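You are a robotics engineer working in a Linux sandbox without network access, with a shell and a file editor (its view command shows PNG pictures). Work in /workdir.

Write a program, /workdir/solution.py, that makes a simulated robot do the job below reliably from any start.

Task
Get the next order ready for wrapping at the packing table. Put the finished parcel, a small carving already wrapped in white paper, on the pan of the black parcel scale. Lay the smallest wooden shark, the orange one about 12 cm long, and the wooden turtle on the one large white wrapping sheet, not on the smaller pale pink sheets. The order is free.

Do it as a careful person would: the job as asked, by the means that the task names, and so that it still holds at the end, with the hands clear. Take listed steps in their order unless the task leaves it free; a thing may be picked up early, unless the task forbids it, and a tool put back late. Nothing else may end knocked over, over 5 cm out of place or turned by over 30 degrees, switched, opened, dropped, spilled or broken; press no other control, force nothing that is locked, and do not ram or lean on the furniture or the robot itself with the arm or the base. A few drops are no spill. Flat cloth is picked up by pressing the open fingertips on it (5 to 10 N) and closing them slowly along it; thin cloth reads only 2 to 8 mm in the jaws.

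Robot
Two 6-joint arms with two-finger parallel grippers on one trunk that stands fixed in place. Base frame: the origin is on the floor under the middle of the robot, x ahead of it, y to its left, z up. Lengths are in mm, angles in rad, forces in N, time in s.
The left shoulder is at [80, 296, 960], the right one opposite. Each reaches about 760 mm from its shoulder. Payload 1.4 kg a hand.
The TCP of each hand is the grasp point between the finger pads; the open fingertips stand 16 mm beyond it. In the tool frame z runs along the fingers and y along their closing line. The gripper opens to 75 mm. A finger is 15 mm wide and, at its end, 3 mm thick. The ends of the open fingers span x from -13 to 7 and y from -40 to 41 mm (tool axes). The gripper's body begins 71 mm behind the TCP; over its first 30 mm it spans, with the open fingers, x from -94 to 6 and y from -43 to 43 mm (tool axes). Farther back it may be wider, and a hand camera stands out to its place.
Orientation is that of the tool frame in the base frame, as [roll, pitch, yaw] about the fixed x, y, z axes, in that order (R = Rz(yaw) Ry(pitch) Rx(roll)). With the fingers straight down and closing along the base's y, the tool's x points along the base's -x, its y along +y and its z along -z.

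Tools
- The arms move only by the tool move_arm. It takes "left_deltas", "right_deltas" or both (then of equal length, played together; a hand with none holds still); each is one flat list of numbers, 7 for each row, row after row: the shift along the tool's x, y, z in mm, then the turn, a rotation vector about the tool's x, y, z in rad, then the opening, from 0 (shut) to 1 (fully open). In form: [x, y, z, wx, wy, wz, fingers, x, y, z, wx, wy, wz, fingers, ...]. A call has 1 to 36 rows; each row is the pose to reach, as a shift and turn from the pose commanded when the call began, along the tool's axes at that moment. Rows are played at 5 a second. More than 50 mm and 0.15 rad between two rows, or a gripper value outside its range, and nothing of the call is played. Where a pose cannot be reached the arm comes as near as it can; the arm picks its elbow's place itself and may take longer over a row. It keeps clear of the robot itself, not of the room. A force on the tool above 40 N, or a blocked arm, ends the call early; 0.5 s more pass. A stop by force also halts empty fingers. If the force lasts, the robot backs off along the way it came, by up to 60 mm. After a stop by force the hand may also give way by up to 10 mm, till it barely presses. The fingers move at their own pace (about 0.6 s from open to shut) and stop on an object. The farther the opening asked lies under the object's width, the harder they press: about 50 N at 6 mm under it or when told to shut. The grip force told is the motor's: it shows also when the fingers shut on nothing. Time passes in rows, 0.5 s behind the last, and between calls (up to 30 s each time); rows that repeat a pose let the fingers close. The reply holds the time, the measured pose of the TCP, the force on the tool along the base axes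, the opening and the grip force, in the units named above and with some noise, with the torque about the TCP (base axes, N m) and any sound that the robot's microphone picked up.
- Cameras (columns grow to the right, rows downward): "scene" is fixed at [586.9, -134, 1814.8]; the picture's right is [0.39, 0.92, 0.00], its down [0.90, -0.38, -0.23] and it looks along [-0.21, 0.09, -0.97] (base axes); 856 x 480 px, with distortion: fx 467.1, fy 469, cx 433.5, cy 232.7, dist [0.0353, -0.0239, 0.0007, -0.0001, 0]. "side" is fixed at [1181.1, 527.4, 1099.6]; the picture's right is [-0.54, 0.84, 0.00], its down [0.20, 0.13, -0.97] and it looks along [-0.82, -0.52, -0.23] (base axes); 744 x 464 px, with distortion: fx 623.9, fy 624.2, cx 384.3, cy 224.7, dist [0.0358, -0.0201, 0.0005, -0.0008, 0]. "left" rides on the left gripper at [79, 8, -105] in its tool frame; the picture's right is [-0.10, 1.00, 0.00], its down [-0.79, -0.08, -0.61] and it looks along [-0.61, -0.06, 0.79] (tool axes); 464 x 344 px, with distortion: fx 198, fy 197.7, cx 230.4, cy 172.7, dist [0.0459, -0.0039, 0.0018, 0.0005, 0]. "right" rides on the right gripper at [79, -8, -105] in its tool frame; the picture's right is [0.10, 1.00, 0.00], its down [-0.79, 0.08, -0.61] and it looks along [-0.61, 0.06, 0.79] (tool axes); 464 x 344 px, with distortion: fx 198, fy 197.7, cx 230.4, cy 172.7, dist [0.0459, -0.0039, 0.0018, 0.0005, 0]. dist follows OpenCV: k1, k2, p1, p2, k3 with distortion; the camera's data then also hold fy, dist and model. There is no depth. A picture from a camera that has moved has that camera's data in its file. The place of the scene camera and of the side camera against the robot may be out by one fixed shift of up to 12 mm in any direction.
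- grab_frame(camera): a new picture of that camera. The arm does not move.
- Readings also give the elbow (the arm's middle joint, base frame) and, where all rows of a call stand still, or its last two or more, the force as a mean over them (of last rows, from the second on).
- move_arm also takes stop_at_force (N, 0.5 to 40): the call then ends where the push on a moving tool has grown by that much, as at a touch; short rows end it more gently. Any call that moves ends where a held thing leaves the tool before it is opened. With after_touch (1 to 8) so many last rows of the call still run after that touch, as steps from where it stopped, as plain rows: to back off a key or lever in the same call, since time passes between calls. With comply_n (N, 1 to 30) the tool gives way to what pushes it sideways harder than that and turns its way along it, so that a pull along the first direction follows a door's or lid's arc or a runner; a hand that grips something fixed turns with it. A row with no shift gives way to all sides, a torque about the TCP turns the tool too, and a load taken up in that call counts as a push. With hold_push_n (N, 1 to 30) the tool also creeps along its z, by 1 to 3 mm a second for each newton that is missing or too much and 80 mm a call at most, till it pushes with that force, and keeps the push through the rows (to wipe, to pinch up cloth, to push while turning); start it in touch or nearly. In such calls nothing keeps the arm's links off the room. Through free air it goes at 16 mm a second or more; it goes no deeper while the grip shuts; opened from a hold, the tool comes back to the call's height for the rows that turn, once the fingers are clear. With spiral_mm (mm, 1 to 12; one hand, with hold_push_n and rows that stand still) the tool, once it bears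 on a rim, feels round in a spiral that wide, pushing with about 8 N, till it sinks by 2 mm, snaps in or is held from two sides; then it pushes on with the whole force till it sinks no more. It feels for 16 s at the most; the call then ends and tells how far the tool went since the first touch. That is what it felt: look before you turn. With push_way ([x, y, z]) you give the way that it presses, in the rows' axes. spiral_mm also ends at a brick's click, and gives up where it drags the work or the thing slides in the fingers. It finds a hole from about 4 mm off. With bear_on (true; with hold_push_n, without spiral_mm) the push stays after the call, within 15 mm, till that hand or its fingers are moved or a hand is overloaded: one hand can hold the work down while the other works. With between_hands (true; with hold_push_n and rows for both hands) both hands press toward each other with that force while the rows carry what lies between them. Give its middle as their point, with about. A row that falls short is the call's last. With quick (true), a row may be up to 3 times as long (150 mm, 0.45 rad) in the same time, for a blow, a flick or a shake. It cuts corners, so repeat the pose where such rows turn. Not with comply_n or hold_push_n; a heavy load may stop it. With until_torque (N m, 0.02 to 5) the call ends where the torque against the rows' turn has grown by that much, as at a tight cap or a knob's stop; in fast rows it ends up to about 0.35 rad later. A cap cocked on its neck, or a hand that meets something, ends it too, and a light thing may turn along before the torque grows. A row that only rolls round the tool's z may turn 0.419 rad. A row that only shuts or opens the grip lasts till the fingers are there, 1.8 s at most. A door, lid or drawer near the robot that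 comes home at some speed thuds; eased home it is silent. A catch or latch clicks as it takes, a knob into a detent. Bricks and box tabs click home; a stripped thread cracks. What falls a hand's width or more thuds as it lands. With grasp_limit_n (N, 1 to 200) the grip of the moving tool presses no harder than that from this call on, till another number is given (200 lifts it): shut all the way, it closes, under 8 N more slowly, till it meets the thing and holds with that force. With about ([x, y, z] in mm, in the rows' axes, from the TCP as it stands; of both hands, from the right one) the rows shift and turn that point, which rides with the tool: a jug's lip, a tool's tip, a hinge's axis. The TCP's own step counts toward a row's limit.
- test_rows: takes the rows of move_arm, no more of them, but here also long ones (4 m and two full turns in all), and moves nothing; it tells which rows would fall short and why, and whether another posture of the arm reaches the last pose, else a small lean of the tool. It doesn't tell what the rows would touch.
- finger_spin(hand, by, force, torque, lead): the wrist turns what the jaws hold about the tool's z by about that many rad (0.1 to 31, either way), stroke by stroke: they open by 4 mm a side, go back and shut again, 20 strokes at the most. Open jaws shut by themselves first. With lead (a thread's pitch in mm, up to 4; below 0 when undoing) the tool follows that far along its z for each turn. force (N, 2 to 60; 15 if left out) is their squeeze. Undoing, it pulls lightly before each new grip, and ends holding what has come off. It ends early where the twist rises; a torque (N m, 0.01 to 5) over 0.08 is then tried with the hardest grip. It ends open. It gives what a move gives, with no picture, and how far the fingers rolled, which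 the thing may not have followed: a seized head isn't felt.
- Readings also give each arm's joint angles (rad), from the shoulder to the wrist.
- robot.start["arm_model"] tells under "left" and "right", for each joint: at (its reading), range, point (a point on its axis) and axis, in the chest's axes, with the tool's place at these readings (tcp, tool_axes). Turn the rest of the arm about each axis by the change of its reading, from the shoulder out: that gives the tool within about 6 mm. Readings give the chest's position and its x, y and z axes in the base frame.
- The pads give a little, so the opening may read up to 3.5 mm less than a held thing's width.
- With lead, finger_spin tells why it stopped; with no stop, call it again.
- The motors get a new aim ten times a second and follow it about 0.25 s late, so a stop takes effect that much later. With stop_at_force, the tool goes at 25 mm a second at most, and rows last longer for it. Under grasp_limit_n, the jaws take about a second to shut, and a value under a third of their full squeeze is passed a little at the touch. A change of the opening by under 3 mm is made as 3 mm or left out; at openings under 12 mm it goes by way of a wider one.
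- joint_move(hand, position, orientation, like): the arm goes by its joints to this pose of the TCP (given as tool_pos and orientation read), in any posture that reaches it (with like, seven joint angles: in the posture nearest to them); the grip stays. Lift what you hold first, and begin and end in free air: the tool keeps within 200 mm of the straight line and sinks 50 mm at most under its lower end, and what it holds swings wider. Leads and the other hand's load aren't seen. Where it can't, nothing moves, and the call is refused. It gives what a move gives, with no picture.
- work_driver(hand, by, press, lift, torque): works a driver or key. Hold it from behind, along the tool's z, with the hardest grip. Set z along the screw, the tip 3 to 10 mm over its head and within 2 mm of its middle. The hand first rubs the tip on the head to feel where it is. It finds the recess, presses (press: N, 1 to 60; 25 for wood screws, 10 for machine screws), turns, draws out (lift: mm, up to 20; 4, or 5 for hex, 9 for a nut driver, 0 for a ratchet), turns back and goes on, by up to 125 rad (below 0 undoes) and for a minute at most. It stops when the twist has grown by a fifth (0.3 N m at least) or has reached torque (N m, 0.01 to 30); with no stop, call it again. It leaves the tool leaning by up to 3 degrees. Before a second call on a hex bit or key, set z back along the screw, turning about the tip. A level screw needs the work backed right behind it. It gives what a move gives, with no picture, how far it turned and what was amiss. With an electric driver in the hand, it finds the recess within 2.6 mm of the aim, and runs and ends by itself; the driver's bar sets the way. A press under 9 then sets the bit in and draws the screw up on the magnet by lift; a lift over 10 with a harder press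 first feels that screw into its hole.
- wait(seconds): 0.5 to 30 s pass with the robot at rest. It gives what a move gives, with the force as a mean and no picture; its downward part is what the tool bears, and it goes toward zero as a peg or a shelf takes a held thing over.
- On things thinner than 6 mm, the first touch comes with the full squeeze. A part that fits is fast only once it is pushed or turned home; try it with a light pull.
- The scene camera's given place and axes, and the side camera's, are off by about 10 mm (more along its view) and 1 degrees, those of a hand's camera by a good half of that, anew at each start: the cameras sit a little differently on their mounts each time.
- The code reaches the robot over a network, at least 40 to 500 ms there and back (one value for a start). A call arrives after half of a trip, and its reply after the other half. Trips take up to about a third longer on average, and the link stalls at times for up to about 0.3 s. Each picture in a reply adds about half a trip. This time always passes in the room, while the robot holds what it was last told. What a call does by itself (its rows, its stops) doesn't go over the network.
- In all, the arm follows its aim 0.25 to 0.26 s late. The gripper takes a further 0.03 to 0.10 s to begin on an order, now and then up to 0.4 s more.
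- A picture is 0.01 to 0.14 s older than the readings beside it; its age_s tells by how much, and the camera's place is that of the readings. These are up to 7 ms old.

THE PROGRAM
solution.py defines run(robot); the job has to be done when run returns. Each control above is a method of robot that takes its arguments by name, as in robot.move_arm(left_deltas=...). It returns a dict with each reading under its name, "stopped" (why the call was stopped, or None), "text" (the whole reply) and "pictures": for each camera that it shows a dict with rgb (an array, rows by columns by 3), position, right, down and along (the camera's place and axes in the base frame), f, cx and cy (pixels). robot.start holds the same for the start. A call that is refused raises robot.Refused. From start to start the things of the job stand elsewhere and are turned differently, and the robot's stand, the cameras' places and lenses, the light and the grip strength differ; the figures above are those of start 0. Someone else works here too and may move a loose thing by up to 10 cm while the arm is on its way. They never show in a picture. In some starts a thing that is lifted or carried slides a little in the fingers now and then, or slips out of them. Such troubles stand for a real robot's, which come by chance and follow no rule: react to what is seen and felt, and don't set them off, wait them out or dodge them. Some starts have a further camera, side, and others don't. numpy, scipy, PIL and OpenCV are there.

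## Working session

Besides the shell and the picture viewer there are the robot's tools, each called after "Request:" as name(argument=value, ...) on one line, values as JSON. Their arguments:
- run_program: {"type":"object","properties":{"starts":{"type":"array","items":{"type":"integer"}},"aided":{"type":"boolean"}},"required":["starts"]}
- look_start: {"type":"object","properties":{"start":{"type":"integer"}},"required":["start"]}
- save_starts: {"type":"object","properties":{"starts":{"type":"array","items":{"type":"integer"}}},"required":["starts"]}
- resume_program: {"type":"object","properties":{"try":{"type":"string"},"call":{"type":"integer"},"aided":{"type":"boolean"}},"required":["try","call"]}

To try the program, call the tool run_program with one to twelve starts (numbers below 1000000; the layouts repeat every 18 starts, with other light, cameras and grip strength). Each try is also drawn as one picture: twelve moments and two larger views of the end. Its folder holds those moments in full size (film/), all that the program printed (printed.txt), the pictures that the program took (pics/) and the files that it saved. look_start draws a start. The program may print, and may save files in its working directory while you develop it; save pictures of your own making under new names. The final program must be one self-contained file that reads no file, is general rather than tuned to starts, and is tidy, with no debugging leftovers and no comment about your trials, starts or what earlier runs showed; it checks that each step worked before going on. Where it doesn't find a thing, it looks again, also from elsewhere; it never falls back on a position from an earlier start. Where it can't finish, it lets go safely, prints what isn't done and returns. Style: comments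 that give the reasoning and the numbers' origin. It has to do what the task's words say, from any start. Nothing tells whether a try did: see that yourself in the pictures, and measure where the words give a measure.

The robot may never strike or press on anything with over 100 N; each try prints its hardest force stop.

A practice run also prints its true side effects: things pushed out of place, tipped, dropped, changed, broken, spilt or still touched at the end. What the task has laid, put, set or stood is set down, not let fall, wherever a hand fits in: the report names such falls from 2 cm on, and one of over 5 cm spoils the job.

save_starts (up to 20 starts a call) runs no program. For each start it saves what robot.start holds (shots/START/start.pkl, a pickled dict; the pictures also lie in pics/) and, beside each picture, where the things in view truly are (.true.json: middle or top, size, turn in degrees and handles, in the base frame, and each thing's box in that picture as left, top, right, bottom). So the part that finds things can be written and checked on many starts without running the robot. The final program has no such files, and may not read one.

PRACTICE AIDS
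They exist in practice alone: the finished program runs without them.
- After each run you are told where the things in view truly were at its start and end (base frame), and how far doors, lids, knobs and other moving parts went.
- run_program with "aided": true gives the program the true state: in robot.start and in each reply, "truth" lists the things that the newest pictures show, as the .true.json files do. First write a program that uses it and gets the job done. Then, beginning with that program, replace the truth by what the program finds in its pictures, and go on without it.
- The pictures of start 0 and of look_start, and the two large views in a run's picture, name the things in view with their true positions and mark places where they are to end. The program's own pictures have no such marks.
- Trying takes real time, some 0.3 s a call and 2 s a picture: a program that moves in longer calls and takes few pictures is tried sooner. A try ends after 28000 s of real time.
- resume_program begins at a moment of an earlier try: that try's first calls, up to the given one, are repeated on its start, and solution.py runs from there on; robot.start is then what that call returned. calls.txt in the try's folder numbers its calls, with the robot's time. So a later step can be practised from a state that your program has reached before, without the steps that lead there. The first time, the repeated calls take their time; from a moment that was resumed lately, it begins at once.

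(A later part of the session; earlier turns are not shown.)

Request:
run_program(starts=[400,401,402,403,404,405,406,407,408])

```text
start 400: the program ran to its end; ended at 223 s after 147 calls; force stops 0; side effects: none; picture: runs/029_start400/film.png
truly, at the start (base frame, mm): carving wrapped in paper middle [572.0, -299.0, 766.0], turned 174.0 degrees; parcel scale pan top [397.0, -300.0, 767.0], turned -90.0 degrees; wooden orange shark carving middle [389.0, 354.0, 768.0], turned -102.0 degrees; white wrapping sheet middle [515.0, 49.0, 750.0], its own corners [[364.0, 248.0, 750.0], [398.0, -174.0, 750.0], [635.0, -157.0, 750.0], [667.0, 270.0, 751.0]], 100% lying open; wooden turtle carving middle [392.0, 530.0, 762.0], turned 41.0 degrees; parcel scale tare button middle [293.0, -355.0, 764.0], slid to -0.0 (shut 0.0, open 2.0); parcel scale middle [380.0, -300.0, 757.0], turned -90.0 degrees; large sealed carton middle [606.0, -597.0, 885.0], turned -86.0 degrees; wooden humpback whale carving middle [616.0, 329.0, 769.0], turned 19.0 degrees; wooden pale shark carving middle [602.0, 352.0, 781.0], turned 18.0 degrees
truly, at the end (base frame, mm): carving wrapped in paper middle [388.0, -289.0, 782.0], turned -176.0 degrees; parcel scale pan top [397.0, -300.0, 767.0], turned -90.0 degrees; wooden orange shark carving middle [462.0, -2.0, 768.0], turned -103.0 degrees; white wrapping sheet middle [515.0, 49.0, 750.0], its own corners [[364.0, 248.0, 750.0], [398.0, -174.0, 750.0], [635.0, -157.0, 750.0], [667.0, 270.0, 751.0]], 100% lying open; wooden turtle carving middle [458.0, 135.0, 762.0], turned 0.0 degrees; parcel scale tare button middle [293.0, -355.0, 764.0], slid to -0.0 (shut 0.0, open 2.0); parcel scale middle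 [380.0, -300.0, 757.0], turned -90.0 degrees; large sealed carton middle [606.0, -597.0, 885.0], turned -86.0 degrees
truly, parts that move: parcel scale tare button slides from 0 (shut) to 2 (open) mm: -0 at the start, -0 to -0 on the way, -0 at the end; tall table carton front long flap turns from 0 (shut) to 110 (open) degrees: -0 at the start, -0 to -0 on the way, -0 at the end; tall table carton second short flap turns from 0 (shut) to 110 (open) degrees: -0 at the start, -0 to -0 on the way, -0 at the end; tall table carton first short flap turns from 0 (shut) to 110 (open) degrees: -0 at the start, -0 to -0 on the way, -0 at the end; tall table carton back long flap turns from 0 (shut) to 110 (open) degrees: -0 at the start, -0 to -0 on the way, -0 at the end; flat table carton second short flap turns from 0 (shut) to 110 (open) degrees: -0 at the start, -0 to -0 on the way, -0 at the end; flat table carton front long flap turns from 0 (shut) to 110 (open) degrees: -0 at the start, -0 to -0 on the way, -0 at the end
parcel: it is no longer where it was
Done: the parcel is on the scale, the shark and the turtle are on the white sheet.

start 401: the program ran to its end; ended at 295 s after 161 calls; force stops 0; side effects: none; picture: runs/029_start401/film.png
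truly, at the start (base frame, mm): carving wrapped in paper middle [662.0, -203.0, 766.0], turned -32.0 degrees; parcel scale pan top [447.0, -250.0, 767.0], turned -90.0 degrees; wooden orange shark carving middle [412.0, 379.0, 768.0], turned -110.0 degrees; white wrapping sheet middle [565.0, 99.0, 750.0], its own corners [[414.0, 298.0, 750.0], [448.0, -124.0, 750.0], [685.0, -107.0, 750.0], [717.0, 320.0, 751.0]], 100% lying open; wooden turtle carving middle [410.0, 525.0, 762.0], turned -90.0 degrees; parcel scale tare button middle [343.0, -305.0, 764.0], slid to -0.0 (shut 0.0, open 2.0); parcel scale middle [430.0, -250.0, 757.0], turned -90.0 degrees; large sealed carton middle [656.0, -547.0, 885.0], turned -86.0 degrees
truly, at the end (base frame, mm): carving wrapped in paper middle [452.0, -250.0, 783.0], turned 0.0 degrees; parcel scale pan top [447.0, -250.0, 767.0], turned -90.0 degrees; wooden orange shark carving middle [519.0, -7.0, 768.0], turned 150.0 degrees; white wrapping sheet middle [562.0, 97.0, 750.0], its own corners [[408.0, 294.0, 750.0], [447.0, -127.0, 750.0], [683.0, -108.0, 750.0], [711.0, 320.0, 751.0]], 100% lying open; wooden turtle carving middle [512.0, 154.0, 762.0], turned 55.0 degrees; parcel scale tare button middle [343.0, -305.0, 764.0], slid to -0.0 (shut 0.0, open 2.0); parcel scale middle [430.0, -250.0, 757.0], turned -90.0 degrees; large sealed carton middle [656.0, -547.0, 885.0], turned -86.0 degrees
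truly, parts that move: parcel scale tare button slides from 0 (shut) to 2 (open) mm: -0 at the start, -0 to -0 on the way, -0 at the end; tall table carton front long flap turns from 0 (shut) to 110 (open) degrees: -0 at the start, -0 to -0 on the way, -0 at the end; tall table carton second short flap turns from 0 (shut) to 110 (open) degrees: -0 at the start, -0 to -0 on the way, -0 at the end; tall table carton first short flap turns from 0 (shut) to 110 (open) degrees: -0 at the start, -0 to -0 on the way, -0 at the end; flat table carton front long flap turns from 0 (shut) to 110 (open) degrees: -0 at the start, -0 to -0 on the way, -0 at the end; tall table carton back long flap turns from 0 (shut) to 110 (open) degrees: -0 at the start, -0 to -0 on the way, -0 at the end; flat table carton second short flap turns from 0 (shut) to 110 (open) degrees: -0 at the start, -0 to -0 on the way, -0 at the end
turtle: it is no longer where it was
Done: the parcel is on the scale, the shark and the turtle are on the white sheet.

start 402: the program ran to its end; ended at 275 s after 167 calls; force stops 0; side effects: none; picture: runs/029_start402/film.png
truly, at the start (base frame, mm): carving wrapped in paper middle [591.0, -298.0, 766.0], turned 176.0 degrees; parcel scale pan top [397.0, -300.0, 767.0], turned -90.0 degrees; wooden orange shark carving middle [416.0, 316.0, 768.0], turned -177.0 degrees; white wrapping sheet middle [515.0, 49.0, 750.0], its own corners [[364.0, 248.0, 750.0], [398.0, -174.0, 750.0], [635.0, -157.0, 750.0], [667.0, 270.0, 751.0]], 100% lying open; wooden turtle carving middle [380.0, 442.0, 762.0], turned -6.0 degrees; parcel scale tare button middle [293.0, -355.0, 764.0], slid to -0.0 (shut 0.0, open 2.0); parcel scale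 middle [380.0, -300.0, 757.0], turned -90.0 degrees; wooden pale shark carving middle [602.0, 352.0, 781.0], turned 18.0 degrees; wooden humpback whale carving middle [616.0, 329.0, 769.0], turned 19.0 degrees; wooden dark shark carving middle [625.0, 387.0, 764.0], turned 7.0 degrees; large sealed carton middle [606.0, -597.0, 885.0], turned -86.0 degrees
truly, at the end (base frame, mm): carving wrapped in paper middle [399.0, -301.0, 783.0], turned 90.0 degrees; parcel scale pan top [397.0, -300.0, 767.0], turned -90.0 degrees; wooden orange shark carving middle [458.0, -79.0, 768.0], turned 137.0 degrees; white wrapping sheet middle [515.0, 49.0, 750.0], its own corners [[364.0, 248.0, 750.0], [398.0, -174.0, 750.0], [635.0, -157.0, 750.0], [667.0, 270.0, 751.0]], 100% lying open; wooden turtle carving middle [452.0, 75.0, 762.0], turned 75.0 degrees; parcel scale tare button middle [293.0, -355.0, 764.0], slid to -0.0 (shut 0.0, open 2.0); parcel scale middle [380.0, -300.0, 757.0], turned -90.0 degrees; large sealed carton middle [606.0, -597.0, 885.0], turned -86.0 degrees
truly, parts that move: parcel scale tare button slides from 0 (shut) to 2 (open) mm: -0 at the start, -0 to -0 on the way, -0 at the end; tall table carton front long flap turns from 0 (shut) to 110 (open) degrees: -0 at the start, -0 to -0 on the way, -0 at the end; tall table carton second short flap turns from 0 (shut) to 110 (open) degrees: -0 at the start, -0 to -0 on the way, -0 at the end; tall table carton first short flap turns from 0 (shut) to 110 (open) degrees: -0 at the start, -0 to -0 on the way, -0 at the end; tall table carton back long flap turns from 0 (shut) to 110 (open) degrees: -0 at the start, -0 to -0 on the way, -0 at the end; flat table carton front long flap turns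 from 0 (shut) to 110 (open) degrees: -0 at the start, -0 to -0 on the way, -0 at the end; flat table carton second short flap turns from 0 (shut) to 110 (open) degrees: -0 at the start, -0 to -0 on the way, -0 at the end
turtle: it is no longer where it was
Done: the parcel is on the scale, the shark and the turtle are on the white sheet.

start 403: the program ran to its end; ended at 260 s after 143 calls; force stops 0; side effects: none; picture: runs/029_start403/film.png
truly, at the start (base frame, mm): carving wrapped in paper middle [620.0, -237.0, 766.0], turned 130.0 degrees; parcel scale pan top [447.0, -300.0, 767.0], turned -90.0 degrees; wooden orange shark carving middle [434.0, 315.0, 768.0], turned -151.0 degrees; white wrapping sheet middle [565.0, 49.0, 750.0], its own corners [[414.0, 248.0, 750.0], [448.0, -174.0, 750.0], [685.0, -157.0, 750.0], [717.0, 270.0, 751.0]], 100% lying open; wooden turtle carving middle [557.0, 518.0, 762.0], turned 42.0 degrees; parcel scale tare button middle [343.0, -355.0, 764.0], slid to -0.0 (shut 0.0, open 2.0); parcel scale middle [430.0, -300.0, 757.0], turned -90.0 degrees; wooden humpback whale carving middle [666.0, 329.0, 769.0], turned 19.0 degrees; wooden pale shark carving middle [652.0, 352.0, 781.0], turned 18.0 degrees; large sealed carton middle [656.0, -597.0, 885.0], turned -86.0 degrees; wooden dark shark carving middle [675.0, 387.0, 764.0], turned 7.0 degrees
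truly, at the end (base frame, mm): carving wrapped in paper middle [448.0, -304.0, 782.0], turned 178.0 degrees; parcel scale pan top [447.0, -300.0, 767.0], turned -90.0 degrees; wooden orange shark carving middle [508.0, 13.0, 768.0], turned 139.0 degrees; white wrapping sheet middle [565.0, 47.0, 750.0], its own corners [[414.0, 246.0, 750.0], [449.0, -176.0, 750.0], [686.0, -159.0, 750.0], [717.0, 268.0, 751.0]], 100% lying open; wooden turtle carving middle [523.0, 144.0, 762.0], turned 17.0 degrees; parcel scale tare button middle [343.0, -355.0, 764.0], slid to -0.0 (shut 0.0, open 2.0); parcel scale middle [430.0, -300.0, 757.0], turned -90.0 degrees
truly, parts that move: parcel scale tare button slides from 0 (shut) to 2 (open) mm: -0 at the start, -0 to -0 on the way, -0 at the end; tall table carton front long flap turns from 0 (shut) to 110 (open) degrees: -0 at the start, -0 to -0 on the way, -0 at the end; tall table carton second short flap turns from 0 (shut) to 110 (open) degrees: -0 at the start, -0 to -0 on the way, -0 at the end; tall table carton first short flap turns from 0 (shut) to 110 (open) degrees: -0 at the start, -0 to -0 on the way, -0 at the end; flat table carton front long flap turns from 0 (shut) to 110 (open) degrees: -0 at the start, -0 to -0 on the way, -0 at the end; flat table carton second short flap turns from 0 (shut) to 110 (open) degrees: -0 at the start, -0 to -0 on the way, -0 at the end; tall table carton back long flap turns from 0 (shut) to 110 (open) degrees: -0 at the start, -0 to -0 on the way, -0 at the end; deep floor carton second short flap turns from 0 (shut) to 112 (open) degrees: 112 at the start, 112 to 112 on the way, 112 at the end
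Done: the parcel is on the scale, the shark and the turtle are on the white sheet.

start 404: the program ran to its end; ended at 252 s after 157 calls; force stops 0; side effects: none; picture: runs/029_start404/film.png
truly, at the start (base frame, mm): carving wrapped in paper middle [705.0, -290.0, 766.0], turned -29.0 degrees; parcel scale pan top [447.0, -300.0, 767.0], turned -90.0 degrees; wooden orange shark carving middle [438.0, 333.0, 768.0], turned 62.0 degrees; white wrapping sheet middle [565.0, 49.0, 750.0], its own corners [[414.0, 248.0, 750.0], [448.0, -174.0, 750.0], [685.0, -157.0, 750.0], [717.0, 270.0, 751.0]], 100% lying open; wooden turtle carving middle [446.0, 502.0, 762.0], turned 80.0 degrees; parcel scale tare button middle [343.0, -355.0, 764.0], slid to -0.0 (shut 0.0, open 2.0); parcel scale middle [430.0, -300.0, 757.0], turned -90.0 degrees; wooden pale shark carving middle [652.0, 352.0, 781.0], turned 18.0 degrees; wooden humpback whale carving middle [666.0, 329.0, 769.0], turned 19.0 degrees; large sealed carton middle [656.0, -597.0, 885.0], turned -86.0 degrees; wooden dark shark carving middle [675.0, 387.0, 764.0], turned 7.0 degrees
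truly, at the end (base frame, mm): carving wrapped in paper middle [440.0, -300.0, 782.0], turned 1.0 degrees; parcel scale pan top [447.0, -300.0, 767.0], turned -90.0 degrees; wooden orange shark carving middle [523.0, 4.0, 768.0], turned -42.0 degrees; white wrapping sheet middle [565.0, 49.0, 750.0], its own corners [[414.0, 248.0, 750.0], [448.0, -174.0, 750.0], [685.0, -157.0, 750.0], [717.0, 270.0, 751.0]], 100% lying open; wooden turtle carving middle [507.0, 131.0, 762.0], turned 77.0 degrees; parcel scale tare button middle [343.0, -355.0, 764.0], slid to -0.0 (shut 0.0, open 2.0); parcel scale middle [430.0, -300.0, 757.0], turned -90.0 degrees
truly, parts that move: parcel scale tare button slides from 0 (shut) to 2 (open) mm: -0 at the start, -0 to -0 on the way, -0 at the end; tall table carton front long flap turns from 0 (shut) to 110 (open) degrees: -0 at the start, -0 to -0 on the way, -0 at the end; tall table carton first short flap turns from 0 (shut) to 110 (open) degrees: -0 at the start, -0 to -0 on the way, -0 at the end; tall table carton back long flap turns from 0 (shut) to 110 (open) degrees: -0 at the start, -0 to -0 on the way, -0 at the end; flat table carton front long flap turns from 0 (shut) to 110 (open) degrees: -0 at the start, -0 to -0 on the way, -0 at the end; flat table carton back long flap turns from 0 (shut) to 110 (open) degrees: -0 at the start, -0 to -0 on the way, -0 at the end; tall table carton second short flap turns from 0 (shut) to 110 (open) degrees: -0 at the start, -0 to -0 on the way, -0 at the end; flat table carton second short flap turns from 0 (shut) to 110 (open) degrees: -0 at the start, -0 to -0 on the way, -0 at the end
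parcel: it is no longer where it was
Done: the parcel is on the scale, the shark and the turtle are on the white sheet.

start 405: the program ran to its end; ended at 203 s after 140 calls; force stops 0; side effects: none; picture: runs/029_start405/film.png
truly, at the start (base frame, mm): carving wrapped in paper middle [622.0, -343.0, 766.0], turned -42.0 degrees; parcel scale pan top [447.0, -300.0, 767.0], turned -90.0 degrees; wooden orange shark carving middle [451.0, 410.0, 768.0], turned 132.0 degrees; white wrapping sheet middle [565.0, 49.0, 750.0], its own corners [[414.0, 248.0, 750.0], [448.0, -174.0, 750.0], [685.0, -157.0, 750.0], [717.0, 270.0, 751.0]], 100% lying open; wooden turtle carving middle [589.0, 513.0, 762.0], turned 166.0 degrees; parcel scale tare button middle [343.0, -355.0, 764.0], slid to -0.0 (shut 0.0, open 2.0); parcel scale middle [430.0, -300.0, 757.0], turned -90.0 degrees; wooden pale shark carving middle [652.0, 352.0, 781.0], turned 18.0 degrees; wooden humpback whale carving middle [666.0, 329.0, 769.0], turned 19.0 degrees; wooden dark shark carving middle [675.0, 387.0, 764.0], turned 7.0 degrees; large sealed carton middle [656.0, -597.0, 885.0], turned -86.0 degrees
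truly, at the end (base frame, mm): carving wrapped in paper middle [452.0, -295.0, 783.0], turned 0.0 degrees; parcel scale pan top [447.0, -300.0, 767.0], turned -90.0 degrees; wooden orange shark carving middle [523.0, -14.0, 768.0], turned 140.0 degrees; white wrapping sheet middle [566.0, 50.0, 750.0], its own corners [[414.0, 248.0, 750.0], [449.0, -174.0, 750.0], [686.0, -156.0, 750.0], [717.0, 271.0, 751.0]], 100% lying open; wooden turtle carving middle [523.0, 131.0, 762.0], turned 93.0 degrees; parcel scale tare button middle [343.0, -355.0, 764.0], slid to -0.0 (shut 0.0, open 2.0); parcel scale middle [430.0, -300.0, 757.0], turned -90.0 degrees
truly, parts that move: parcel scale tare button slides from 0 (shut) to 2 (open) mm: -0 at the start, -0 to -0 on the way, -0 at the end; tall table carton front long flap turns from 0 (shut) to 110 (open) degrees: -0 at the start, -0 to -0 on the way, -0 at the end; tall table carton second short flap turns from 0 (shut) to 110 (open) degrees: -0 at the start, -0 to -0 on the way, -0 at the end; tall table carton first short flap turns from 0 (shut) to 110 (open) degrees: -0 at the start, -0 to -0 on the way, -0 at the end; tall table carton back long flap turns from 0 (shut) to 110 (open) degrees: -0 at the start, -0 to -0 on the way, -0 at the end; flat table carton second short flap turns from 0 (shut) to 110 (open) degrees: -0 at the start, -0 to -0 on the way, -0 at the end; flat table carton front long flap turns from 0 (shut) to 110 (open) degrees: -0 at the start, -0 to -0 on the way, -0 at the end
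Done: the parcel is on the scale, the shark and the turtle are on the white sheet.

start 406: the program ran to its end; ended at 228 s after 137 calls; force stops 0; side effects: none; picture: runs/029_start406/film.png
truly, at the start (base frame, mm): carving wrapped in paper middle [579.0, -326.0, 766.0], turned -88.0 degrees; parcel scale pan top [397.0, -300.0, 767.0], turned -90.0 degrees; wooden orange shark carving middle [387.0, 372.0, 768.0], turned 10.0 degrees; white wrapping sheet middle [515.0, 49.0, 750.0], its own corners [[364.0, 248.0, 750.0], [398.0, -174.0, 750.0], [635.0, -157.0, 750.0], [667.0, 270.0, 751.0]], 100% lying open; wooden turtle carving middle [395.0, 468.0, 762.0], turned -80.0 degrees; parcel scale tare button middle [293.0, -355.0, 764.0], slid to -0.0 (shut 0.0, open 2.0); parcel scale middle [380.0, -300.0, 757.0], turned -90.0 degrees; wooden pale shark carving middle [602.0, 352.0, 781.0], turned 18.0 degrees; large sealed carton middle [606.0, -597.0, 885.0], turned -86.0 degrees; wooden humpback whale carving middle [616.0, 329.0, 769.0], turned 19.0 degrees; wooden dark shark carving middle [625.0, 387.0, 764.0], turned 7.0 degrees
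truly, at the end (base frame, mm): carving wrapped in paper middle [392.0, -300.0, 782.0], turned -1.0 degrees; parcel scale pan top [397.0, -300.0, 767.0], turned -90.0 degrees; wooden orange shark carving middle [471.0, 27.0, 769.0], turned 81.0 degrees; white wrapping sheet middle [515.0, 49.0, 750.0], its own corners [[364.0, 248.0, 750.0], [398.0, -174.0, 750.0], [635.0, -157.0, 750.0], [667.0, 270.0, 751.0]], 100% lying open; wooden turtle carving middle [522.0, 164.0, 762.0], turned -87.0 degrees; parcel scale tare button middle [293.0, -355.0, 764.0], slid to -0.0 (shut 0.0, open 2.0); parcel scale middle [380.0, -300.0, 757.0], turned -90.0 degrees; large sealed carton middle [606.0, -597.0, 885.0], turned -86.0 degrees
truly, parts that move: parcel scale tare button slides from 0 (shut) to 2 (open) mm: -0 at the start, -0 to -0 on the way, -0 at the end; tall table carton front long flap turns from 0 (shut) to 110 (open) degrees: -0 at the start, -0 to -0 on the way, -0 at the end; tall table carton second short flap turns from 0 (shut) to 110 (open) degrees: -0 at the start, -0 to -0 on the way, -0 at the end; tall table carton first short flap turns from 0 (shut) to 110 (open) degrees: -0 at the start, -0 to -0 on the way, -0 at the end; tall table carton back long flap turns from 0 (shut) to 110 (open) degrees: -0 at the start, -0 to -0 on the way, -0 at the end; flat table carton second short flap turns from 0 (shut) to 110 (open) degrees: -0 at the start, -0 to -0 on the way, -0 at the end; flat table carton front long flap turns from 0 (shut) to 110 (open) degrees: -0 at the start, -0 to -0 on the way, -0 at the end
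Done: the parcel is on the scale, the shark and the turtle are on the white sheet.

start 407: the program ran to its end; ended at 219 s after 136 calls; force stops 0; side effects: none; picture: runs/029_start407/film.png
truly, at the start (base frame, mm): carving wrapped in paper middle [642.0, -313.0, 766.0], turned 148.0 degrees; parcel scale pan top [447.0, -300.0, 767.0], turned -90.0 degrees; wooden orange shark carving middle [409.0, 375.0, 768.0], turned 119.0 degrees; white wrapping sheet middle [565.0, 49.0, 750.0], its own corners [[414.0, 248.0, 750.0], [448.0, -174.0, 750.0], [685.0, -157.0, 750.0], [717.0, 270.0, 751.0]], 100% lying open; wooden turtle carving middle [493.0, 524.0, 762.0], turned -104.0 degrees; parcel scale tare button middle [343.0, -355.0, 764.0], slid to -0.0 (shut 0.0, open 2.0); parcel scale middle [430.0, -300.0, 757.0], turned -90.0 degrees; large sealed carton middle [656.0, -597.0, 885.0], turned -86.0 degrees; wooden pale shark carving middle [652.0, 352.0, 781.0], turned 18.0 degrees; wooden humpback whale carving middle [666.0, 329.0, 769.0], turned 19.0 degrees; wooden dark shark carving middle [675.0, 387.0, 764.0], turned 7.0 degrees
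truly, at the end (base frame, mm): carving wrapped in paper middle [445.0, -301.0, 782.0], turned -180.0 degrees; parcel scale pan top [447.0, -300.0, 767.0], turned -90.0 degrees; wooden orange shark carving middle [489.0, 43.0, 768.0], turned 79.0 degrees; white wrapping sheet middle [565.0, 49.0, 750.0], its own corners [[414.0, 248.0, 750.0], [448.0, -174.0, 750.0], [685.0, -157.0, 750.0], [717.0, 270.0, 751.0]], 100% lying open; wooden turtle carving middle [539.0, 166.0, 762.0], turned -150.0 degrees; parcel scale tare button middle [343.0, -355.0, 764.0], slid to -0.0 (shut 0.0, open 2.0); parcel scale middle [430.0, -300.0, 757.0], turned -90.0 degrees
truly, parts that move: parcel scale tare button slides from 0 (shut) to 2 (open) mm: -0 at the start, -0 to -0 on the way, -0 at the end; tall table carton front long flap turns from 0 (shut) to 110 (open) degrees: -0 at the start, -0 to -0 on the way, -0 at the end; tall table carton second short flap turns from 0 (shut) to 110 (open) degrees: -0 at the start, -0 to -0 on the way, -0 at the end; tall table carton first short flap turns from 0 (shut) to 110 (open) degrees: -0 at the start, -0 to -0 on the way, -0 at the end; tall table carton back long flap turns from 0 (shut) to 110 (open) degrees: -0 at the start, -0 to -0 on the way, -0 at the end; flat table carton second short flap turns from 0 (shut) to 110 (open) degrees: -0 at the start, -0 to -0 on the way, -0 at the end; flat table carton front long flap turns from 0 (shut) to 110 (open) degrees: -0 at the start, -0 to -0 on the way, -0 at the end
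Done: the parcel is on the scale, the shark and the turtle are on the white sheet.

start 408: the program ran to its end; ended at 204 s after 137 calls; force stops 0; side effects: none; picture: runs/029_start408/film.png
truly, at the start (base frame, mm): carving wrapped in paper middle [577.0, -217.0, 766.0], turned 162.0 degrees; parcel scale pan top [397.0, -300.0, 767.0], turned -90.0 degrees; wooden orange shark carving middle [379.0, 341.0, 768.0], turned 21.0 degrees; white wrapping sheet middle [515.0, 49.0, 750.0], its own corners [[364.0, 248.0, 750.0], [398.0, -174.0, 750.0], [635.0, -157.0, 750.0], [667.0, 270.0, 751.0]], 100% lying open; wooden turtle carving middle [348.0, 461.0, 762.0], turned -4.0 degrees; parcel scale tare button middle [293.0, -355.0, 764.0], slid to -0.0 (shut 0.0, open 2.0); parcel scale middle [380.0, -300.0, 757.0], turned -90.0 degrees; wooden pale shark carving middle [602.0, 352.0, 781.0], turned 18.0 degrees; wooden humpback whale carving middle [616.0, 329.0, 769.0], turned 19.0 degrees; large sealed carton middle [606.0, -597.0, 885.0], turned -86.0 degrees; wooden dark shark carving middle [625.0, 387.0, 764.0], turned 7.0 degrees
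truly, at the end (base frame, mm): carving wrapped in paper middle [395.0, -301.0, 782.0], turned 90.0 degrees; parcel scale pan top [397.0, -300.0, 767.0], turned -90.0 degrees; wooden orange shark carving middle [489.0, -50.0, 768.0], turned -45.0 degrees; white wrapping sheet middle [515.0, 49.0, 750.0], its own corners [[364.0, 248.0, 750.0], [398.0, -174.0, 750.0], [635.0, -157.0, 750.0], [667.0, 270.0, 751.0]], 100% lying open; wooden turtle carving middle [453.0, 140.0, 762.0], turned -60.0 degrees; parcel scale tare button middle [293.0, -355.0, 764.0], slid to -0.0 (shut 0.0, open 2.0); parcel scale middle [380.0, -300.0, 757.0], turned -90.0 degrees; large sealed carton middle [606.0, -597.0, 885.0], turned -86.0 degrees
truly, parts that move: parcel scale tare button slides from 0 (shut) to 2 (open) mm: -0 at the start, -0 to -0 on the way, -0 at the end; tall table carton front long flap turns from 0 (shut) to 110 (open) degrees: -0 at the start, -0 to -0 on the way, -0 at the end; flat table carton front long flap turns from 0 (shut) to 110 (open) degrees: -0 at the start, -0 to -0 on the way, -0 at the end; flat table carton second short flap turns from 0 (shut) to 110 (open) degrees: -0 at the start, -0 to -0 on the way, -0 at the end; flat table carton back long flap turns from 0 (shut) to 110 (open) degrees: -0 at the start, -0 to -0 on the way, -0 at the end; deep floor carton second short flap turns from 0 (shut) to 112 (open) degrees: 112 at the start, 112 to 112 on the way, 112 at the end
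Done: the parcel is on the scale, the shark and the turtle are on the white sheet.
```

Request:
run_program(starts=[409,410,411,412,413,414,415,416,417])

```text
start 409: the program ran to its end; ended at 230 s after 141 calls; force stops 0; side effects: none; picture: runs/030_start409/film.png
truly, at the start (base frame, mm): carving wrapped in paper middle [641.0, -248.0, 766.0], turned -51.0 degrees; parcel scale pan top [447.0, -300.0, 767.0], turned -90.0 degrees; wooden orange shark carving middle [456.0, 342.0, 768.0], turned -24.0 degrees; white wrapping sheet middle [565.0, 49.0, 750.0], its own corners [[414.0, 248.0, 750.0], [448.0, -174.0, 750.0], [685.0, -157.0, 750.0], [717.0, 270.0, 751.0]], 100% lying open; wooden turtle carving middle [471.0, 529.0, 762.0], turned -71.0 degrees; parcel scale tare button middle [343.0, -355.0, 764.0], slid to -0.0 (shut 0.0, open 2.0); parcel scale middle [430.0, -300.0, 757.0], turned -90.0 degrees; wooden pale shark carving middle [652.0, 352.0, 781.0], turned 18.0 degrees; wooden humpback whale carving middle [666.0, 329.0, 769.0], turned 19.0 degrees; wooden dark shark carving middle [675.0, 387.0, 764.0], turned 7.0 degrees; large sealed carton middle [656.0, -597.0, 885.0], turned -86.0 degrees
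truly, at the end (base frame, mm): carving wrapped in paper middle [444.0, -301.0, 782.0], turned 1.0 degrees; parcel scale pan top [447.0, -300.0, 767.0], turned -90.0 degrees; wooden orange shark carving middle [526.0, 28.0, 768.0], turned -60.0 degrees; white wrapping sheet middle [564.0, 46.0, 750.0], its own corners [[411.0, 243.0, 750.0], [449.0, -178.0, 750.0], [686.0, -159.0, 750.0], [714.0, 269.0, 751.0]], 100% lying open; wooden turtle carving middle [519.0, 167.0, 762.0], turned 147.0 degrees; parcel scale tare button middle [343.0, -355.0, 764.0], slid to -0.0 (shut 0.0, open 2.0); parcel scale middle [430.0, -300.0, 757.0], turned -90.0 degrees
truly, parts that move: parcel scale tare button slides from 0 (shut) to 2 (open) mm: -0 at the start, -0 to -0 on the way, -0 at the end; tall table carton front long flap turns from 0 (shut) to 110 (open) degrees: -0 at the start, -0 to -0 on the way, -0 at the end; flat table carton front long flap turns from 0 (shut) to 110 (open) degrees: -0 at the start, -0 to -0 on the way, -0 at the end; flat table carton back long flap turns from 0 (shut) to 110 (open) degrees: -0 at the start, -0 to -0 on the way, -0 at the end
Done: the parcel is on the scale, the shark and the turtle are on the white sheet.

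start 410: the program ran to its end; ended at 217 s after 145 calls; force stops 0; side effects: none; picture: runs/030_start410/film.png
truly, at the start (base frame, mm): carving wrapped in paper middle [627.0, -222.0, 766.0], turned 163.0 degrees; parcel scale pan top [397.0, -300.0, 767.0], turned -90.0 degrees; wooden orange shark carving middle [369.0, 357.0, 768.0], turned 18.0 degrees; white wrapping sheet middle [515.0, 49.0, 750.0], its own corners [[364.0, 248.0, 750.0], [398.0, -174.0, 750.0], [635.0, -157.0, 750.0], [667.0, 270.0, 751.0]], 100% lying open; wooden turtle carving middle [415.0, 502.0, 762.0], turned 71.0 degrees; parcel scale tare button middle [293.0, -355.0, 764.0], slid to -0.0 (shut 0.0, open 2.0); parcel scale middle [380.0, -300.0, 757.0], turned -90.0 degrees; wooden pale shark carving middle [602.0, 352.0, 781.0], turned 18.0 degrees; wooden humpback whale carving middle [616.0, 329.0, 769.0], turned 19.0 degrees; wooden dark shark carving middle [625.0, 387.0, 764.0], turned 7.0 degrees; large sealed carton middle [606.0, -597.0, 885.0], turned -86.0 degrees
truly, at the end (base frame, mm): carving wrapped in paper middle [394.0, -296.0, 782.0], turned 89.0 degrees; parcel scale pan top [397.0, -300.0, 767.0], turned -90.0 degrees; wooden orange shark carving middle [460.0, -12.0, 768.0], turned 79.0 degrees; white wrapping sheet middle [515.0, 49.0, 750.0], its own corners [[364.0, 248.0, 750.0], [398.0, -174.0, 750.0], [635.0, -157.0, 750.0], [667.0, 270.0, 751.0]], 100% lying open; wooden turtle carving middle [454.0, 151.0, 762.0], turned 78.0 degrees; parcel scale tare button middle [293.0, -355.0, 764.0], slid to -0.0 (shut 0.0, open 2.0); parcel scale middle [380.0, -300.0, 757.0], turned -90.0 degrees; large sealed carton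 middle [606.0, -597.0, 885.0], turned -86.0 degrees
truly, parts that move: parcel scale tare button slides from 0 (shut) to 2 (open) mm: -0 at the start, -0 to -0 on the way, -0 at the end; tall table carton front long flap turns from 0 (shut) to 110 (open) degrees: -0 at the start, -0 to -0 on the way, -0 at the end; tall table carton second short flap turns from 0 (shut) to 110 (open) degrees: -0 at the start, -0 to -0 on the way, -0 at the end; tall table carton first short flap turns from 0 (shut) to 110 (open) degrees: -0 at the start, -0 to -0 on the way, -0 at the end; flat table carton front long flap turns from 0 (shut) to 110 (open) degrees: -0 at the start, -0 to -0 on the way, -0 at the end; flat table carton second short flap turns from 0 (shut) to 110 (open) degrees: -0 at the start, -0 to -0 on the way, -0 at the end; tall table carton back long flap turns from 0 (shut) to 110 (open) degrees: -0 at the start, -0 to -0 on the way, -0 at the end
turtle: it is no longer where it was
Done: the parcel is on the scale, the shark and the turtle are on the white sheet.

start 411: the program ran to its end; ended at 225 s after 147 calls; force stops 0; side effects: none; picture: runs/030_start411/film.png
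truly, at the start (base frame, mm): carving wrapped in paper middle [568.0, -299.0, 766.0], turned -92.0 degrees; parcel scale pan top [397.0, -300.0, 767.0], turned -90.0 degrees; wooden orange shark carving middle [362.0, 366.0, 768.0], turned 175.0 degrees; white wrapping sheet middle [515.0, 49.0, 750.0], its own corners [[364.0, 248.0, 750.0], [398.0, -174.0, 750.0], [635.0, -157.0, 750.0], [667.0, 270.0, 751.0]], 100% lying open; wooden turtle carving middle [384.0, 499.0, 762.0], turned 62.0 degrees; parcel scale tare button middle [293.0, -355.0, 764.0], slid to -0.0 (shut 0.0, open 2.0); parcel scale middle [380.0, -300.0, 757.0], turned -90.0 degrees; wooden humpback whale carving middle [616.0, 329.0, 769.0], turned 19.0 degrees; wooden pale shark carving middle [602.0, 352.0, 781.0], turned 18.0 degrees; large sealed carton middle [606.0, -597.0, 885.0], turned -86.0 degrees; wooden dark shark carving middle [625.0, 387.0, 764.0], turned 7.0 degrees
truly, at the end (base frame, mm): carving wrapped in paper middle [395.0, -299.0, 782.0], turned -90.0 degrees; parcel scale pan top [397.0, -300.0, 767.0], turned -90.0 degrees; wooden orange shark carving middle [471.0, 0.0, 768.0], turned -107.0 degrees; white wrapping sheet middle [515.0, 49.0, 750.0], its own corners [[364.0, 248.0, 750.0], [398.0, -174.0, 750.0], [635.0, -157.0, 750.0], [667.0, 270.0, 751.0]], 100% lying open; wooden turtle carving middle [467.0, 140.0, 762.0], turned -64.0 degrees; parcel scale tare button middle [293.0, -355.0, 764.0], slid to -0.0 (shut 0.0, open 2.0); parcel scale middle [380.0, -300.0, 757.0], turned -90.0 degrees; large sealed carton middle [606.0, -597.0, 885.0], turned -86.0 degrees
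truly, parts that move: parcel scale tare button slides from 0 (shut) to 2 (open) mm: -0 at the start, -0 to -0 on the way, -0 at the end; tall table carton front long flap turns from 0 (shut) to 110 (open) degrees: -0 at the start, -0 to -0 on the way, -0 at the end; tall table carton second short flap turns from 0 (shut) to 110 (open) degrees: -0 at the start, -0 to -0 on the way, -0 at the end; tall table carton first short flap turns from 0 (shut) to 110 (open) degrees: -0 at the start, -0 to -0 on the way, -0 at the end; tall table carton back long flap turns from 0 (shut) to 110 (open) degrees: -0 at the start, -0 to -0 on the way, -0 at the end; flat table carton front long flap turns from 0 (shut) to 110 (open) degrees: -0 at the start, -0 to -0 on the way, -0 at the end
turtle: it is no longer where it was
Done: the parcel is on the scale, the shark and the turtle are on the white sheet.

start 412: the program ran to its end; ended at 267 s after 180 calls; force stops 0; side effects: none; picture: runs/030_start412/film.png
truly, at the start (base frame, mm): carving wrapped in paper middle [569.0, -237.0, 766.0], turned 136.0 degrees; parcel scale pan top [397.0, -300.0, 767.0], turned -90.0 degrees; wooden orange shark carving middle [368.0, 306.0, 768.0], turned -1.0 degrees; white wrapping sheet middle [515.0, 49.0, 750.0], its own corners [[364.0, 248.0, 750.0], [398.0, -174.0, 750.0], [635.0, -157.0, 750.0], [667.0, 270.0, 751.0]], 100% lying open; wooden turtle carving middle [382.0, 467.0, 762.0], turned -32.0 degrees; parcel scale tare button middle [293.0, -355.0, 764.0], slid to -0.0 (shut 0.0, open 2.0); parcel scale middle [380.0, -300.0, 757.0], turned -90.0 degrees; wooden pale shark carving middle [602.0, 352.0, 781.0], turned 18.0 degrees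; wooden humpback whale carving middle [616.0, 329.0, 769.0], turned 19.0 degrees; large sealed carton middle [606.0, -597.0, 885.0], turned -86.0 degrees; wooden dark shark carving middle [625.0, 387.0, 764.0], turned 7.0 degrees
truly, at the end (base frame, mm): carving wrapped in paper middle [399.0, -295.0, 783.0], turned 180.0 degrees; parcel scale pan top [397.0, -300.0, 767.0], turned -90.0 degrees; wooden orange shark carving middle [462.0, 14.0, 768.0], turned 80.0 degrees; white wrapping sheet middle [515.0, 49.0, 750.0], its own corners [[364.0, 248.0, 750.0], [398.0, -174.0, 750.0], [635.0, -157.0, 750.0], [667.0, 270.0, 751.0]], 100% lying open; wooden turtle carving middle [481.0, 157.0, 762.0], turned -72.0 degrees; parcel scale tare button middle [293.0, -355.0, 764.0], slid to -0.0 (shut 0.0, open 2.0); parcel scale middle [380.0, -300.0, 757.0], turned -90.0 degrees; large sealed carton middle [606.0, -597.0, 885.0], turned -86.0 degrees
truly, parts that move: parcel scale tare button slides from 0 (shut) to 2 (open) mm: -0 at the start, -0 to -0 on the way, -0 at the end; tall table carton front long flap turns from 0 (shut) to 110 (open) degrees: -0 at the start, -0 to -0 on the way, -0 at the end; tall table carton second short flap turns from 0 (shut) to 110 (open) degrees: -0 at the start, -0 to -0 on the way, -0 at the end; tall table carton first short flap turns from 0 (shut) to 110 (open) degrees: -0 at the start, -0 to -0 on the way, -0 at the end; tall table carton back long flap turns from 0 (shut) to 110 (open) degrees: -0 at the start, -0 to -0 on the way, -0 at the end; flat table carton front long flap turns from 0 (shut) to 110 (open) degrees: -0 at the start, -0 to -0 on the way, -0 at the end; flat table carton second short flap turns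 from 0 (shut) to 110 (open) degrees: -0 at the start, -0 to -0 on the way, -0 at the end
parcel: it slipped out of the fingers
parcel: it slipped out of the fingers
Done: the parcel is on the scale, the shark and the turtle are on the white sheet.

start 413: the program ran to its end; ended at 234 s after 141 calls; force stops 0; side effects: none; picture: runs/030_start413/film.png
truly, at the start (base frame, mm): carving wrapped in paper middle [665.0, -262.0, 766.0], turned -175.0 degrees; parcel scale pan top [447.0, -300.0, 767.0], turned -90.0 degrees; wooden orange shark carving middle [400.0, 387.0, 768.0], turned 77.0 degrees; white wrapping sheet middle [565.0, 49.0, 750.0], its own corners [[414.0, 248.0, 750.0], [448.0, -174.0, 750.0], [685.0, -157.0, 750.0], [717.0, 270.0, 751.0]], 100% lying open; wooden turtle carving middle [438.0, 530.0, 762.0], turned -38.0 degrees; parcel scale tare button middle [343.0, -355.0, 764.0], slid to -0.0 (shut 0.0, open 2.0); parcel scale middle [430.0, -300.0, 757.0], turned -90.0 degrees; large sealed carton middle [656.0, -597.0, 885.0], turned -86.0 degrees; wooden pale shark carving middle [652.0, 352.0, 781.0], turned 18.0 degrees; wooden humpback whale carving middle [666.0, 329.0, 769.0], turned 19.0 degrees; wooden dark shark carving middle [675.0, 387.0, 764.0], turned 7.0 degrees
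truly, at the end (base frame, mm): carving wrapped in paper middle [446.0, -299.0, 782.0], turned 179.0 degrees; parcel scale pan top [447.0, -300.0, 767.0], turned -90.0 degrees; wooden orange shark carving middle [487.0, 54.0, 768.0], turned 77.0 degrees; white wrapping sheet middle [564.0, 49.0, 750.0], its own corners [[413.0, 247.0, 750.0], [447.0, -175.0, 750.0], [684.0, -157.0, 750.0], [716.0, 270.0, 751.0]], 100% lying open; wooden turtle carving middle [562.0, 162.0, 762.0], turned -30.0 degrees; parcel scale tare button middle [343.0, -355.0, 764.0], slid to -0.0 (shut 0.0, open 2.0); parcel scale middle [430.0, -300.0, 757.0], turned -90.0 degrees
truly, parts that move: parcel scale tare button slides from 0 (shut) to 2 (open) mm: -0 at the start, -0 to -0 on the way, -0 at the end; tall table carton front long flap turns from 0 (shut) to 110 (open) degrees: -0 at the start, -0 to -0 on the way, -0 at the end; tall table carton second short flap turns from 0 (shut) to 110 (open) degrees: -0 at the start, -0 to -0 on the way, -0 at the end; tall table carton first short flap turns from 0 (shut) to 110 (open) degrees: -0 at the start, -0 to -0 on the way, -0 at the end; tall table carton back long flap turns from 0 (shut) to 110 (open) degrees: -0 at the start, -0 to -0 on the way, -0 at the end; flat table carton second short flap turns from 0 (shut) to 110 (open) degrees: -0 at the start, -0 to -0 on the way, -0 at the end; flat table carton front long flap turns from 0 (shut) to 110 (open) degrees: -0 at the start, -0 to -0 on the way, -0 at the end
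Done: the parcel is on the scale, the shark and the turtle are on the white sheet.

start 414: the program ran to its end; ended at 223 s after 139 calls; force stops 0; side effects: none; picture: runs/030_start414/film.png
truly, at the start (base frame, mm): carving wrapped in paper middle [634.0, -265.0, 766.0], turned 22.0 degrees; parcel scale pan top [447.0, -300.0, 767.0], turned -90.0 degrees; wooden orange shark carving middle [451.0, 328.0, 768.0], turned 2.0 degrees; white wrapping sheet middle [565.0, 49.0, 750.0], its own corners [[414.0, 248.0, 750.0], [448.0, -174.0, 750.0], [685.0, -157.0, 750.0], [717.0, 270.0, 751.0]], 100% lying open; wooden turtle carving middle [448.0, 418.0, 762.0], turned 173.0 degrees; parcel scale tare button middle [343.0, -355.0, 764.0], slid to -0.0 (shut 0.0, open 2.0); parcel scale middle [430.0, -300.0, 757.0], turned -90.0 degrees; wooden pale shark carving middle [652.0, 352.0, 781.0], turned 18.0 degrees; large sealed carton middle [656.0, -597.0, 885.0], turned -86.0 degrees; wooden humpback whale carving middle [666.0, 329.0, 769.0], turned 19.0 degrees; wooden dark shark carving middle [675.0, 387.0, 764.0], turned 7.0 degrees
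truly, at the end (base frame, mm): carving wrapped in paper middle [450.0, -299.0, 783.0], turned 0.0 degrees; parcel scale pan top [447.0, -300.0, 767.0], turned -90.0 degrees; wooden orange shark carving middle [501.0, 91.0, 768.0], turned 76.0 degrees; white wrapping sheet middle [565.0, 49.0, 750.0], its own corners [[414.0, 248.0, 750.0], [448.0, -174.0, 750.0], [685.0, -157.0, 750.0], [717.0, 270.0, 751.0]], 100% lying open; wooden turtle carving middle [541.0, -47.0, 762.0], turned 148.0 degrees; parcel scale tare button middle [343.0, -355.0, 764.0], slid to -0.0 (shut 0.0, open 2.0); parcel scale middle [430.0, -300.0, 757.0], turned -90.0 degrees
truly, parts that move: parcel scale tare button slides from 0 (shut) to 2 (open) mm: -0 at the start, -0 to -0 on the way, -0 at the end; tall table carton front long flap turns from 0 (shut) to 110 (open) degrees: -0 at the start, -0 to -0 on the way, -0 at the end; tall table carton second short flap turns from 0 (shut) to 110 (open) degrees: -0 at the start, -0 to -0 on the way, -0 at the end; tall table carton first short flap turns from 0 (shut) to 110 (open) degrees: -0 at the start, -0 to -0 on the way, -0 at the end; tall table carton back long flap turns from 0 (shut) to 110 (open) degrees: -0 at the start, -0 to -0 on the way, -0 at the end; flat table carton front long flap turns from 0 (shut) to 110 (open) degrees: -0 at the start, -0 to -0 on the way, -0 at the end
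Done: the parcel is on the scale, the shark and the turtle are on the white sheet.

start 415: the program ran to its end; ended at 220 s after 162 calls; force stops 0; side effects: none; picture: runs/030_start415/film.png
truly, at the start (base frame, mm): carving wrapped in paper middle [642.0, -261.0, 766.0], turned -169.0 degrees; parcel scale pan top [397.0, -300.0, 767.0], turned -90.0 degrees; wooden orange shark carving middle [401.0, 328.0, 768.0], turned 2.0 degrees; white wrapping sheet middle [515.0, 49.0, 750.0], its own corners [[364.0, 248.0, 750.0], [398.0, -174.0, 750.0], [635.0, -157.0, 750.0], [667.0, 270.0, 751.0]], 100% lying open; wooden turtle carving middle [409.0, 421.0, 762.0], turned -18.0 degrees; parcel scale tare button middle [293.0, -355.0, 764.0], slid to -0.0 (shut 0.0, open 2.0); parcel scale middle [380.0, -300.0, 757.0], turned -90.0 degrees; wooden pale shark carving middle [602.0, 352.0, 781.0], turned 18.0 degrees; wooden humpback whale carving middle [616.0, 329.0, 769.0], turned 19.0 degrees; wooden dark shark carving middle [625.0, 387.0, 764.0], turned 7.0 degrees; large sealed carton middle [606.0, -597.0, 885.0], turned -86.0 degrees
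truly, at the end (base frame, mm): carving wrapped in paper middle [398.0, -295.0, 782.0], turned -180.0 degrees; parcel scale pan top [397.0, -300.0, 767.0], turned -90.0 degrees; wooden orange shark carving middle [472.0, 36.0, 768.0], turned 78.0 degrees; white wrapping sheet middle [515.0, 49.0, 750.0], its own corners [[364.0, 248.0, 750.0], [398.0, -174.0, 750.0], [635.0, -157.0, 750.0], [667.0, 270.0, 751.0]], 100% lying open; wooden turtle carving middle [539.0, 177.0, 762.0], turned -118.0 degrees; parcel scale tare button middle [293.0, -355.0, 764.0], slid to -0.0 (shut 0.0, open 2.0); parcel scale middle [380.0, -300.0, 757.0], turned -90.0 degrees; large sealed carton middle [606.0, -597.0, 885.0], turned -86.0 degrees
truly, parts that move: parcel scale tare button slides from 0 (shut) to 2 (open) mm: -0 at the start, -0 to -0 on the way, -0 at the end; tall table carton front long flap turns from 0 (shut) to 110 (open) degrees: -0 at the start, -0 to -0 on the way, -0 at the end; tall table carton second short flap turns from 0 (shut) to 110 (open) degrees: -0 at the start, -0 to -0 on the way, -0 at the end; tall table carton first short flap turns from 0 (shut) to 110 (open) degrees: -0 at the start, -0 to -0 on the way, -0 at the end; tall table carton back long flap turns from 0 (shut) to 110 (open) degrees: -0 at the start, -0 to -0 on the way, -0 at the end; flat table carton second short flap turns from 0 (shut) to 110 (open) degrees: -0 at the start, -0 to -0 on the way, -0 at the end; flat table carton front long flap turns from 0 (shut) to 110 (open) degrees: -0 at the start, -0 to -0 on the way, -0 at the end
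parcel: it is no longer where it was
Done: the parcel is on the scale, the shark and the turtle are on the white sheet.

start 416: the program ran to its end; ended at 646 s after 331 calls; force stops 0; side effects: none; picture: runs/030_start416/film.png
truly, at the start (base frame, mm): carving wrapped in paper middle [610.0, -335.0, 766.0], turned 151.0 degrees; parcel scale pan top [397.0, -300.0, 767.0], turned -90.0 degrees; wooden orange shark carving middle [402.0, 343.0, 768.0], turned 119.0 degrees; white wrapping sheet middle [515.0, 49.0, 750.0], its own corners [[364.0, 248.0, 750.0], [398.0, -174.0, 750.0], [635.0, -157.0, 750.0], [667.0, 270.0, 751.0]], 100% lying open; wooden turtle carving middle [370.0, 485.0, 762.0], turned -169.0 degrees; parcel scale tare button middle [293.0, -355.0, 764.0], slid to -0.0 (shut 0.0, open 2.0); parcel scale middle [380.0, -300.0, 757.0], turned -90.0 degrees; wooden humpback whale carving middle [616.0, 329.0, 769.0], turned 19.0 degrees; wooden pale shark carving middle [602.0, 352.0, 781.0], turned 18.0 degrees; large sealed carton middle [606.0, -597.0, 885.0], turned -86.0 degrees; wooden dark shark carving middle [625.0, 387.0, 764.0], turned 7.0 degrees
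truly, at the end (base frame, mm): carving wrapped in paper middle [406.0, -298.0, 783.0], turned -180.0 degrees; parcel scale pan top [397.0, -300.0, 767.0], turned -90.0 degrees; wooden orange shark carving middle [474.0, 17.0, 768.0], turned 77.0 degrees; white wrapping sheet middle [515.0, 49.0, 750.0], its own corners [[364.0, 248.0, 750.0], [398.0, -174.0, 750.0], [635.0, -157.0, 750.0], [667.0, 270.0, 751.0]], 100% lying open; wooden turtle carving middle [462.0, 145.0, 762.0], turned 60.0 degrees; parcel scale tare button middle [293.0, -355.0, 764.0], slid to -0.0 (shut 0.0, open 2.0); parcel scale middle [380.0, -300.0, 757.0], turned -90.0 degrees; large sealed carton middle [606.0, -597.0, 885.0], turned -86.0 degrees
truly, parts that move: parcel scale tare button slides from 0 (shut) to 2 (open) mm: -0 at the start, -0 to -0 on the way, -0 at the end; tall table carton front long flap turns from 0 (shut) to 110 (open) degrees: -0 at the start, -0 to -0 on the way, -0 at the end; tall table carton second short flap turns from 0 (shut) to 110 (open) degrees: -0 at the start, -0 to -0 on the way, -0 at the end; tall table carton first short flap turns from 0 (shut) to 110 (open) degrees: -0 at the start, -0 to -0 on the way, -0 at the end; tall table carton back long flap turns from 0 (shut) to 110 (open) degrees: -0 at the start, -0 to -0 on the way, -0 at the end; flat table carton front long flap turns from 0 (shut) to 110 (open) degrees: -0 at the start, -0 to -0 on the way, -0 at the end; deep floor carton second short flap turns from 0 (shut) to 112 (open) degrees: 112 at the start, 112 to 112 on the way, 112 at the end
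turtle: it slipped out of the fingers
Done: the parcel is on the scale, the shark and the turtle are on the white sheet.

start 417: the program ran to its end; ended at 265 s after 154 calls; force stops 0; side effects: none; picture: runs/030_start417/film.png
truly, at the start (base frame, mm): carving wrapped in paper middle [635.0, -240.0, 766.0], turned 179.0 degrees; parcel scale pan top [447.0, -300.0, 767.0], turned -90.0 degrees; wooden orange shark carving middle [468.0, 316.0, 768.0], turned 167.0 degrees; white wrapping sheet middle [565.0, 49.0, 750.0], its own corners [[414.0, 248.0, 750.0], [448.0, -174.0, 750.0], [685.0, -157.0, 750.0], [717.0, 270.0, 751.0]], 100% lying open; wooden turtle carving middle [563.0, 519.0, 762.0], turned -128.0 degrees; parcel scale tare button middle [343.0, -355.0, 764.0], slid to -0.0 (shut 0.0, open 2.0); parcel scale middle [430.0, -300.0, 757.0], turned -90.0 degrees; wooden pale shark carving middle [652.0, 352.0, 781.0], turned 18.0 degrees; wooden humpback whale carving middle [666.0, 329.0, 769.0], turned 19.0 degrees; wooden dark shark carving middle [675.0, 387.0, 764.0], turned 7.0 degrees; large sealed carton middle [656.0, -597.0, 885.0], turned -86.0 degrees
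truly, at the end (base frame, mm): carving wrapped in paper middle [446.0, -297.0, 782.0], turned -179.0 degrees; parcel scale pan top [447.0, -300.0, 767.0], turned -90.0 degrees; wooden orange shark carving middle [519.0, -29.0, 768.0], turned 132.0 degrees; white wrapping sheet middle [565.0, 49.0, 750.0], its own corners [[414.0, 248.0, 750.0], [448.0, -174.0, 750.0], [685.0, -157.0, 750.0], [717.0, 270.0, 751.0]], 100% lying open; wooden turtle carving middle [519.0, 125.0, 762.0], turned 72.0 degrees; parcel scale tare button middle [343.0, -355.0, 764.0], slid to -0.0 (shut 0.0, open 2.0); parcel scale middle [430.0, -300.0, 757.0], turned -90.0 degrees
truly, parts that move: parcel scale tare button slides from 0 (shut) to 2 (open) mm: -0 at the start, -0 to -0 on the way, -0 at the end; tall table carton front long flap turns from 0 (shut) to 110 (open) degrees: -0 at the start, -0 to -0 on the way, -0 at the end; tall table carton second short flap turns from 0 (shut) to 110 (open) degrees: -0 at the start, -0 to -0 on the way, -0 at the end; tall table carton first short flap turns from 0 (shut) to 110 (open) degrees: -0 at the start, -0 to -0 on the way, -0 at the end; tall table carton back long flap turns from 0 (shut) to 110 (open) degrees: -0 at the start, -0 to -0 on the way, -0 at the end; flat table carton front long flap turns from 0 (shut) to 110 (open) degrees: -0 at the start, -0 to -0 on the way, -0 at the end; flat table carton second short flap turns from 0 (shut) to 110 (open) degrees: -0 at the start, -0 to -0 on the way, -0 at the end
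parcel: it is no longer where it was
Done: the parcel is on the scale, the shark and the turtle are on the white sheet.
```

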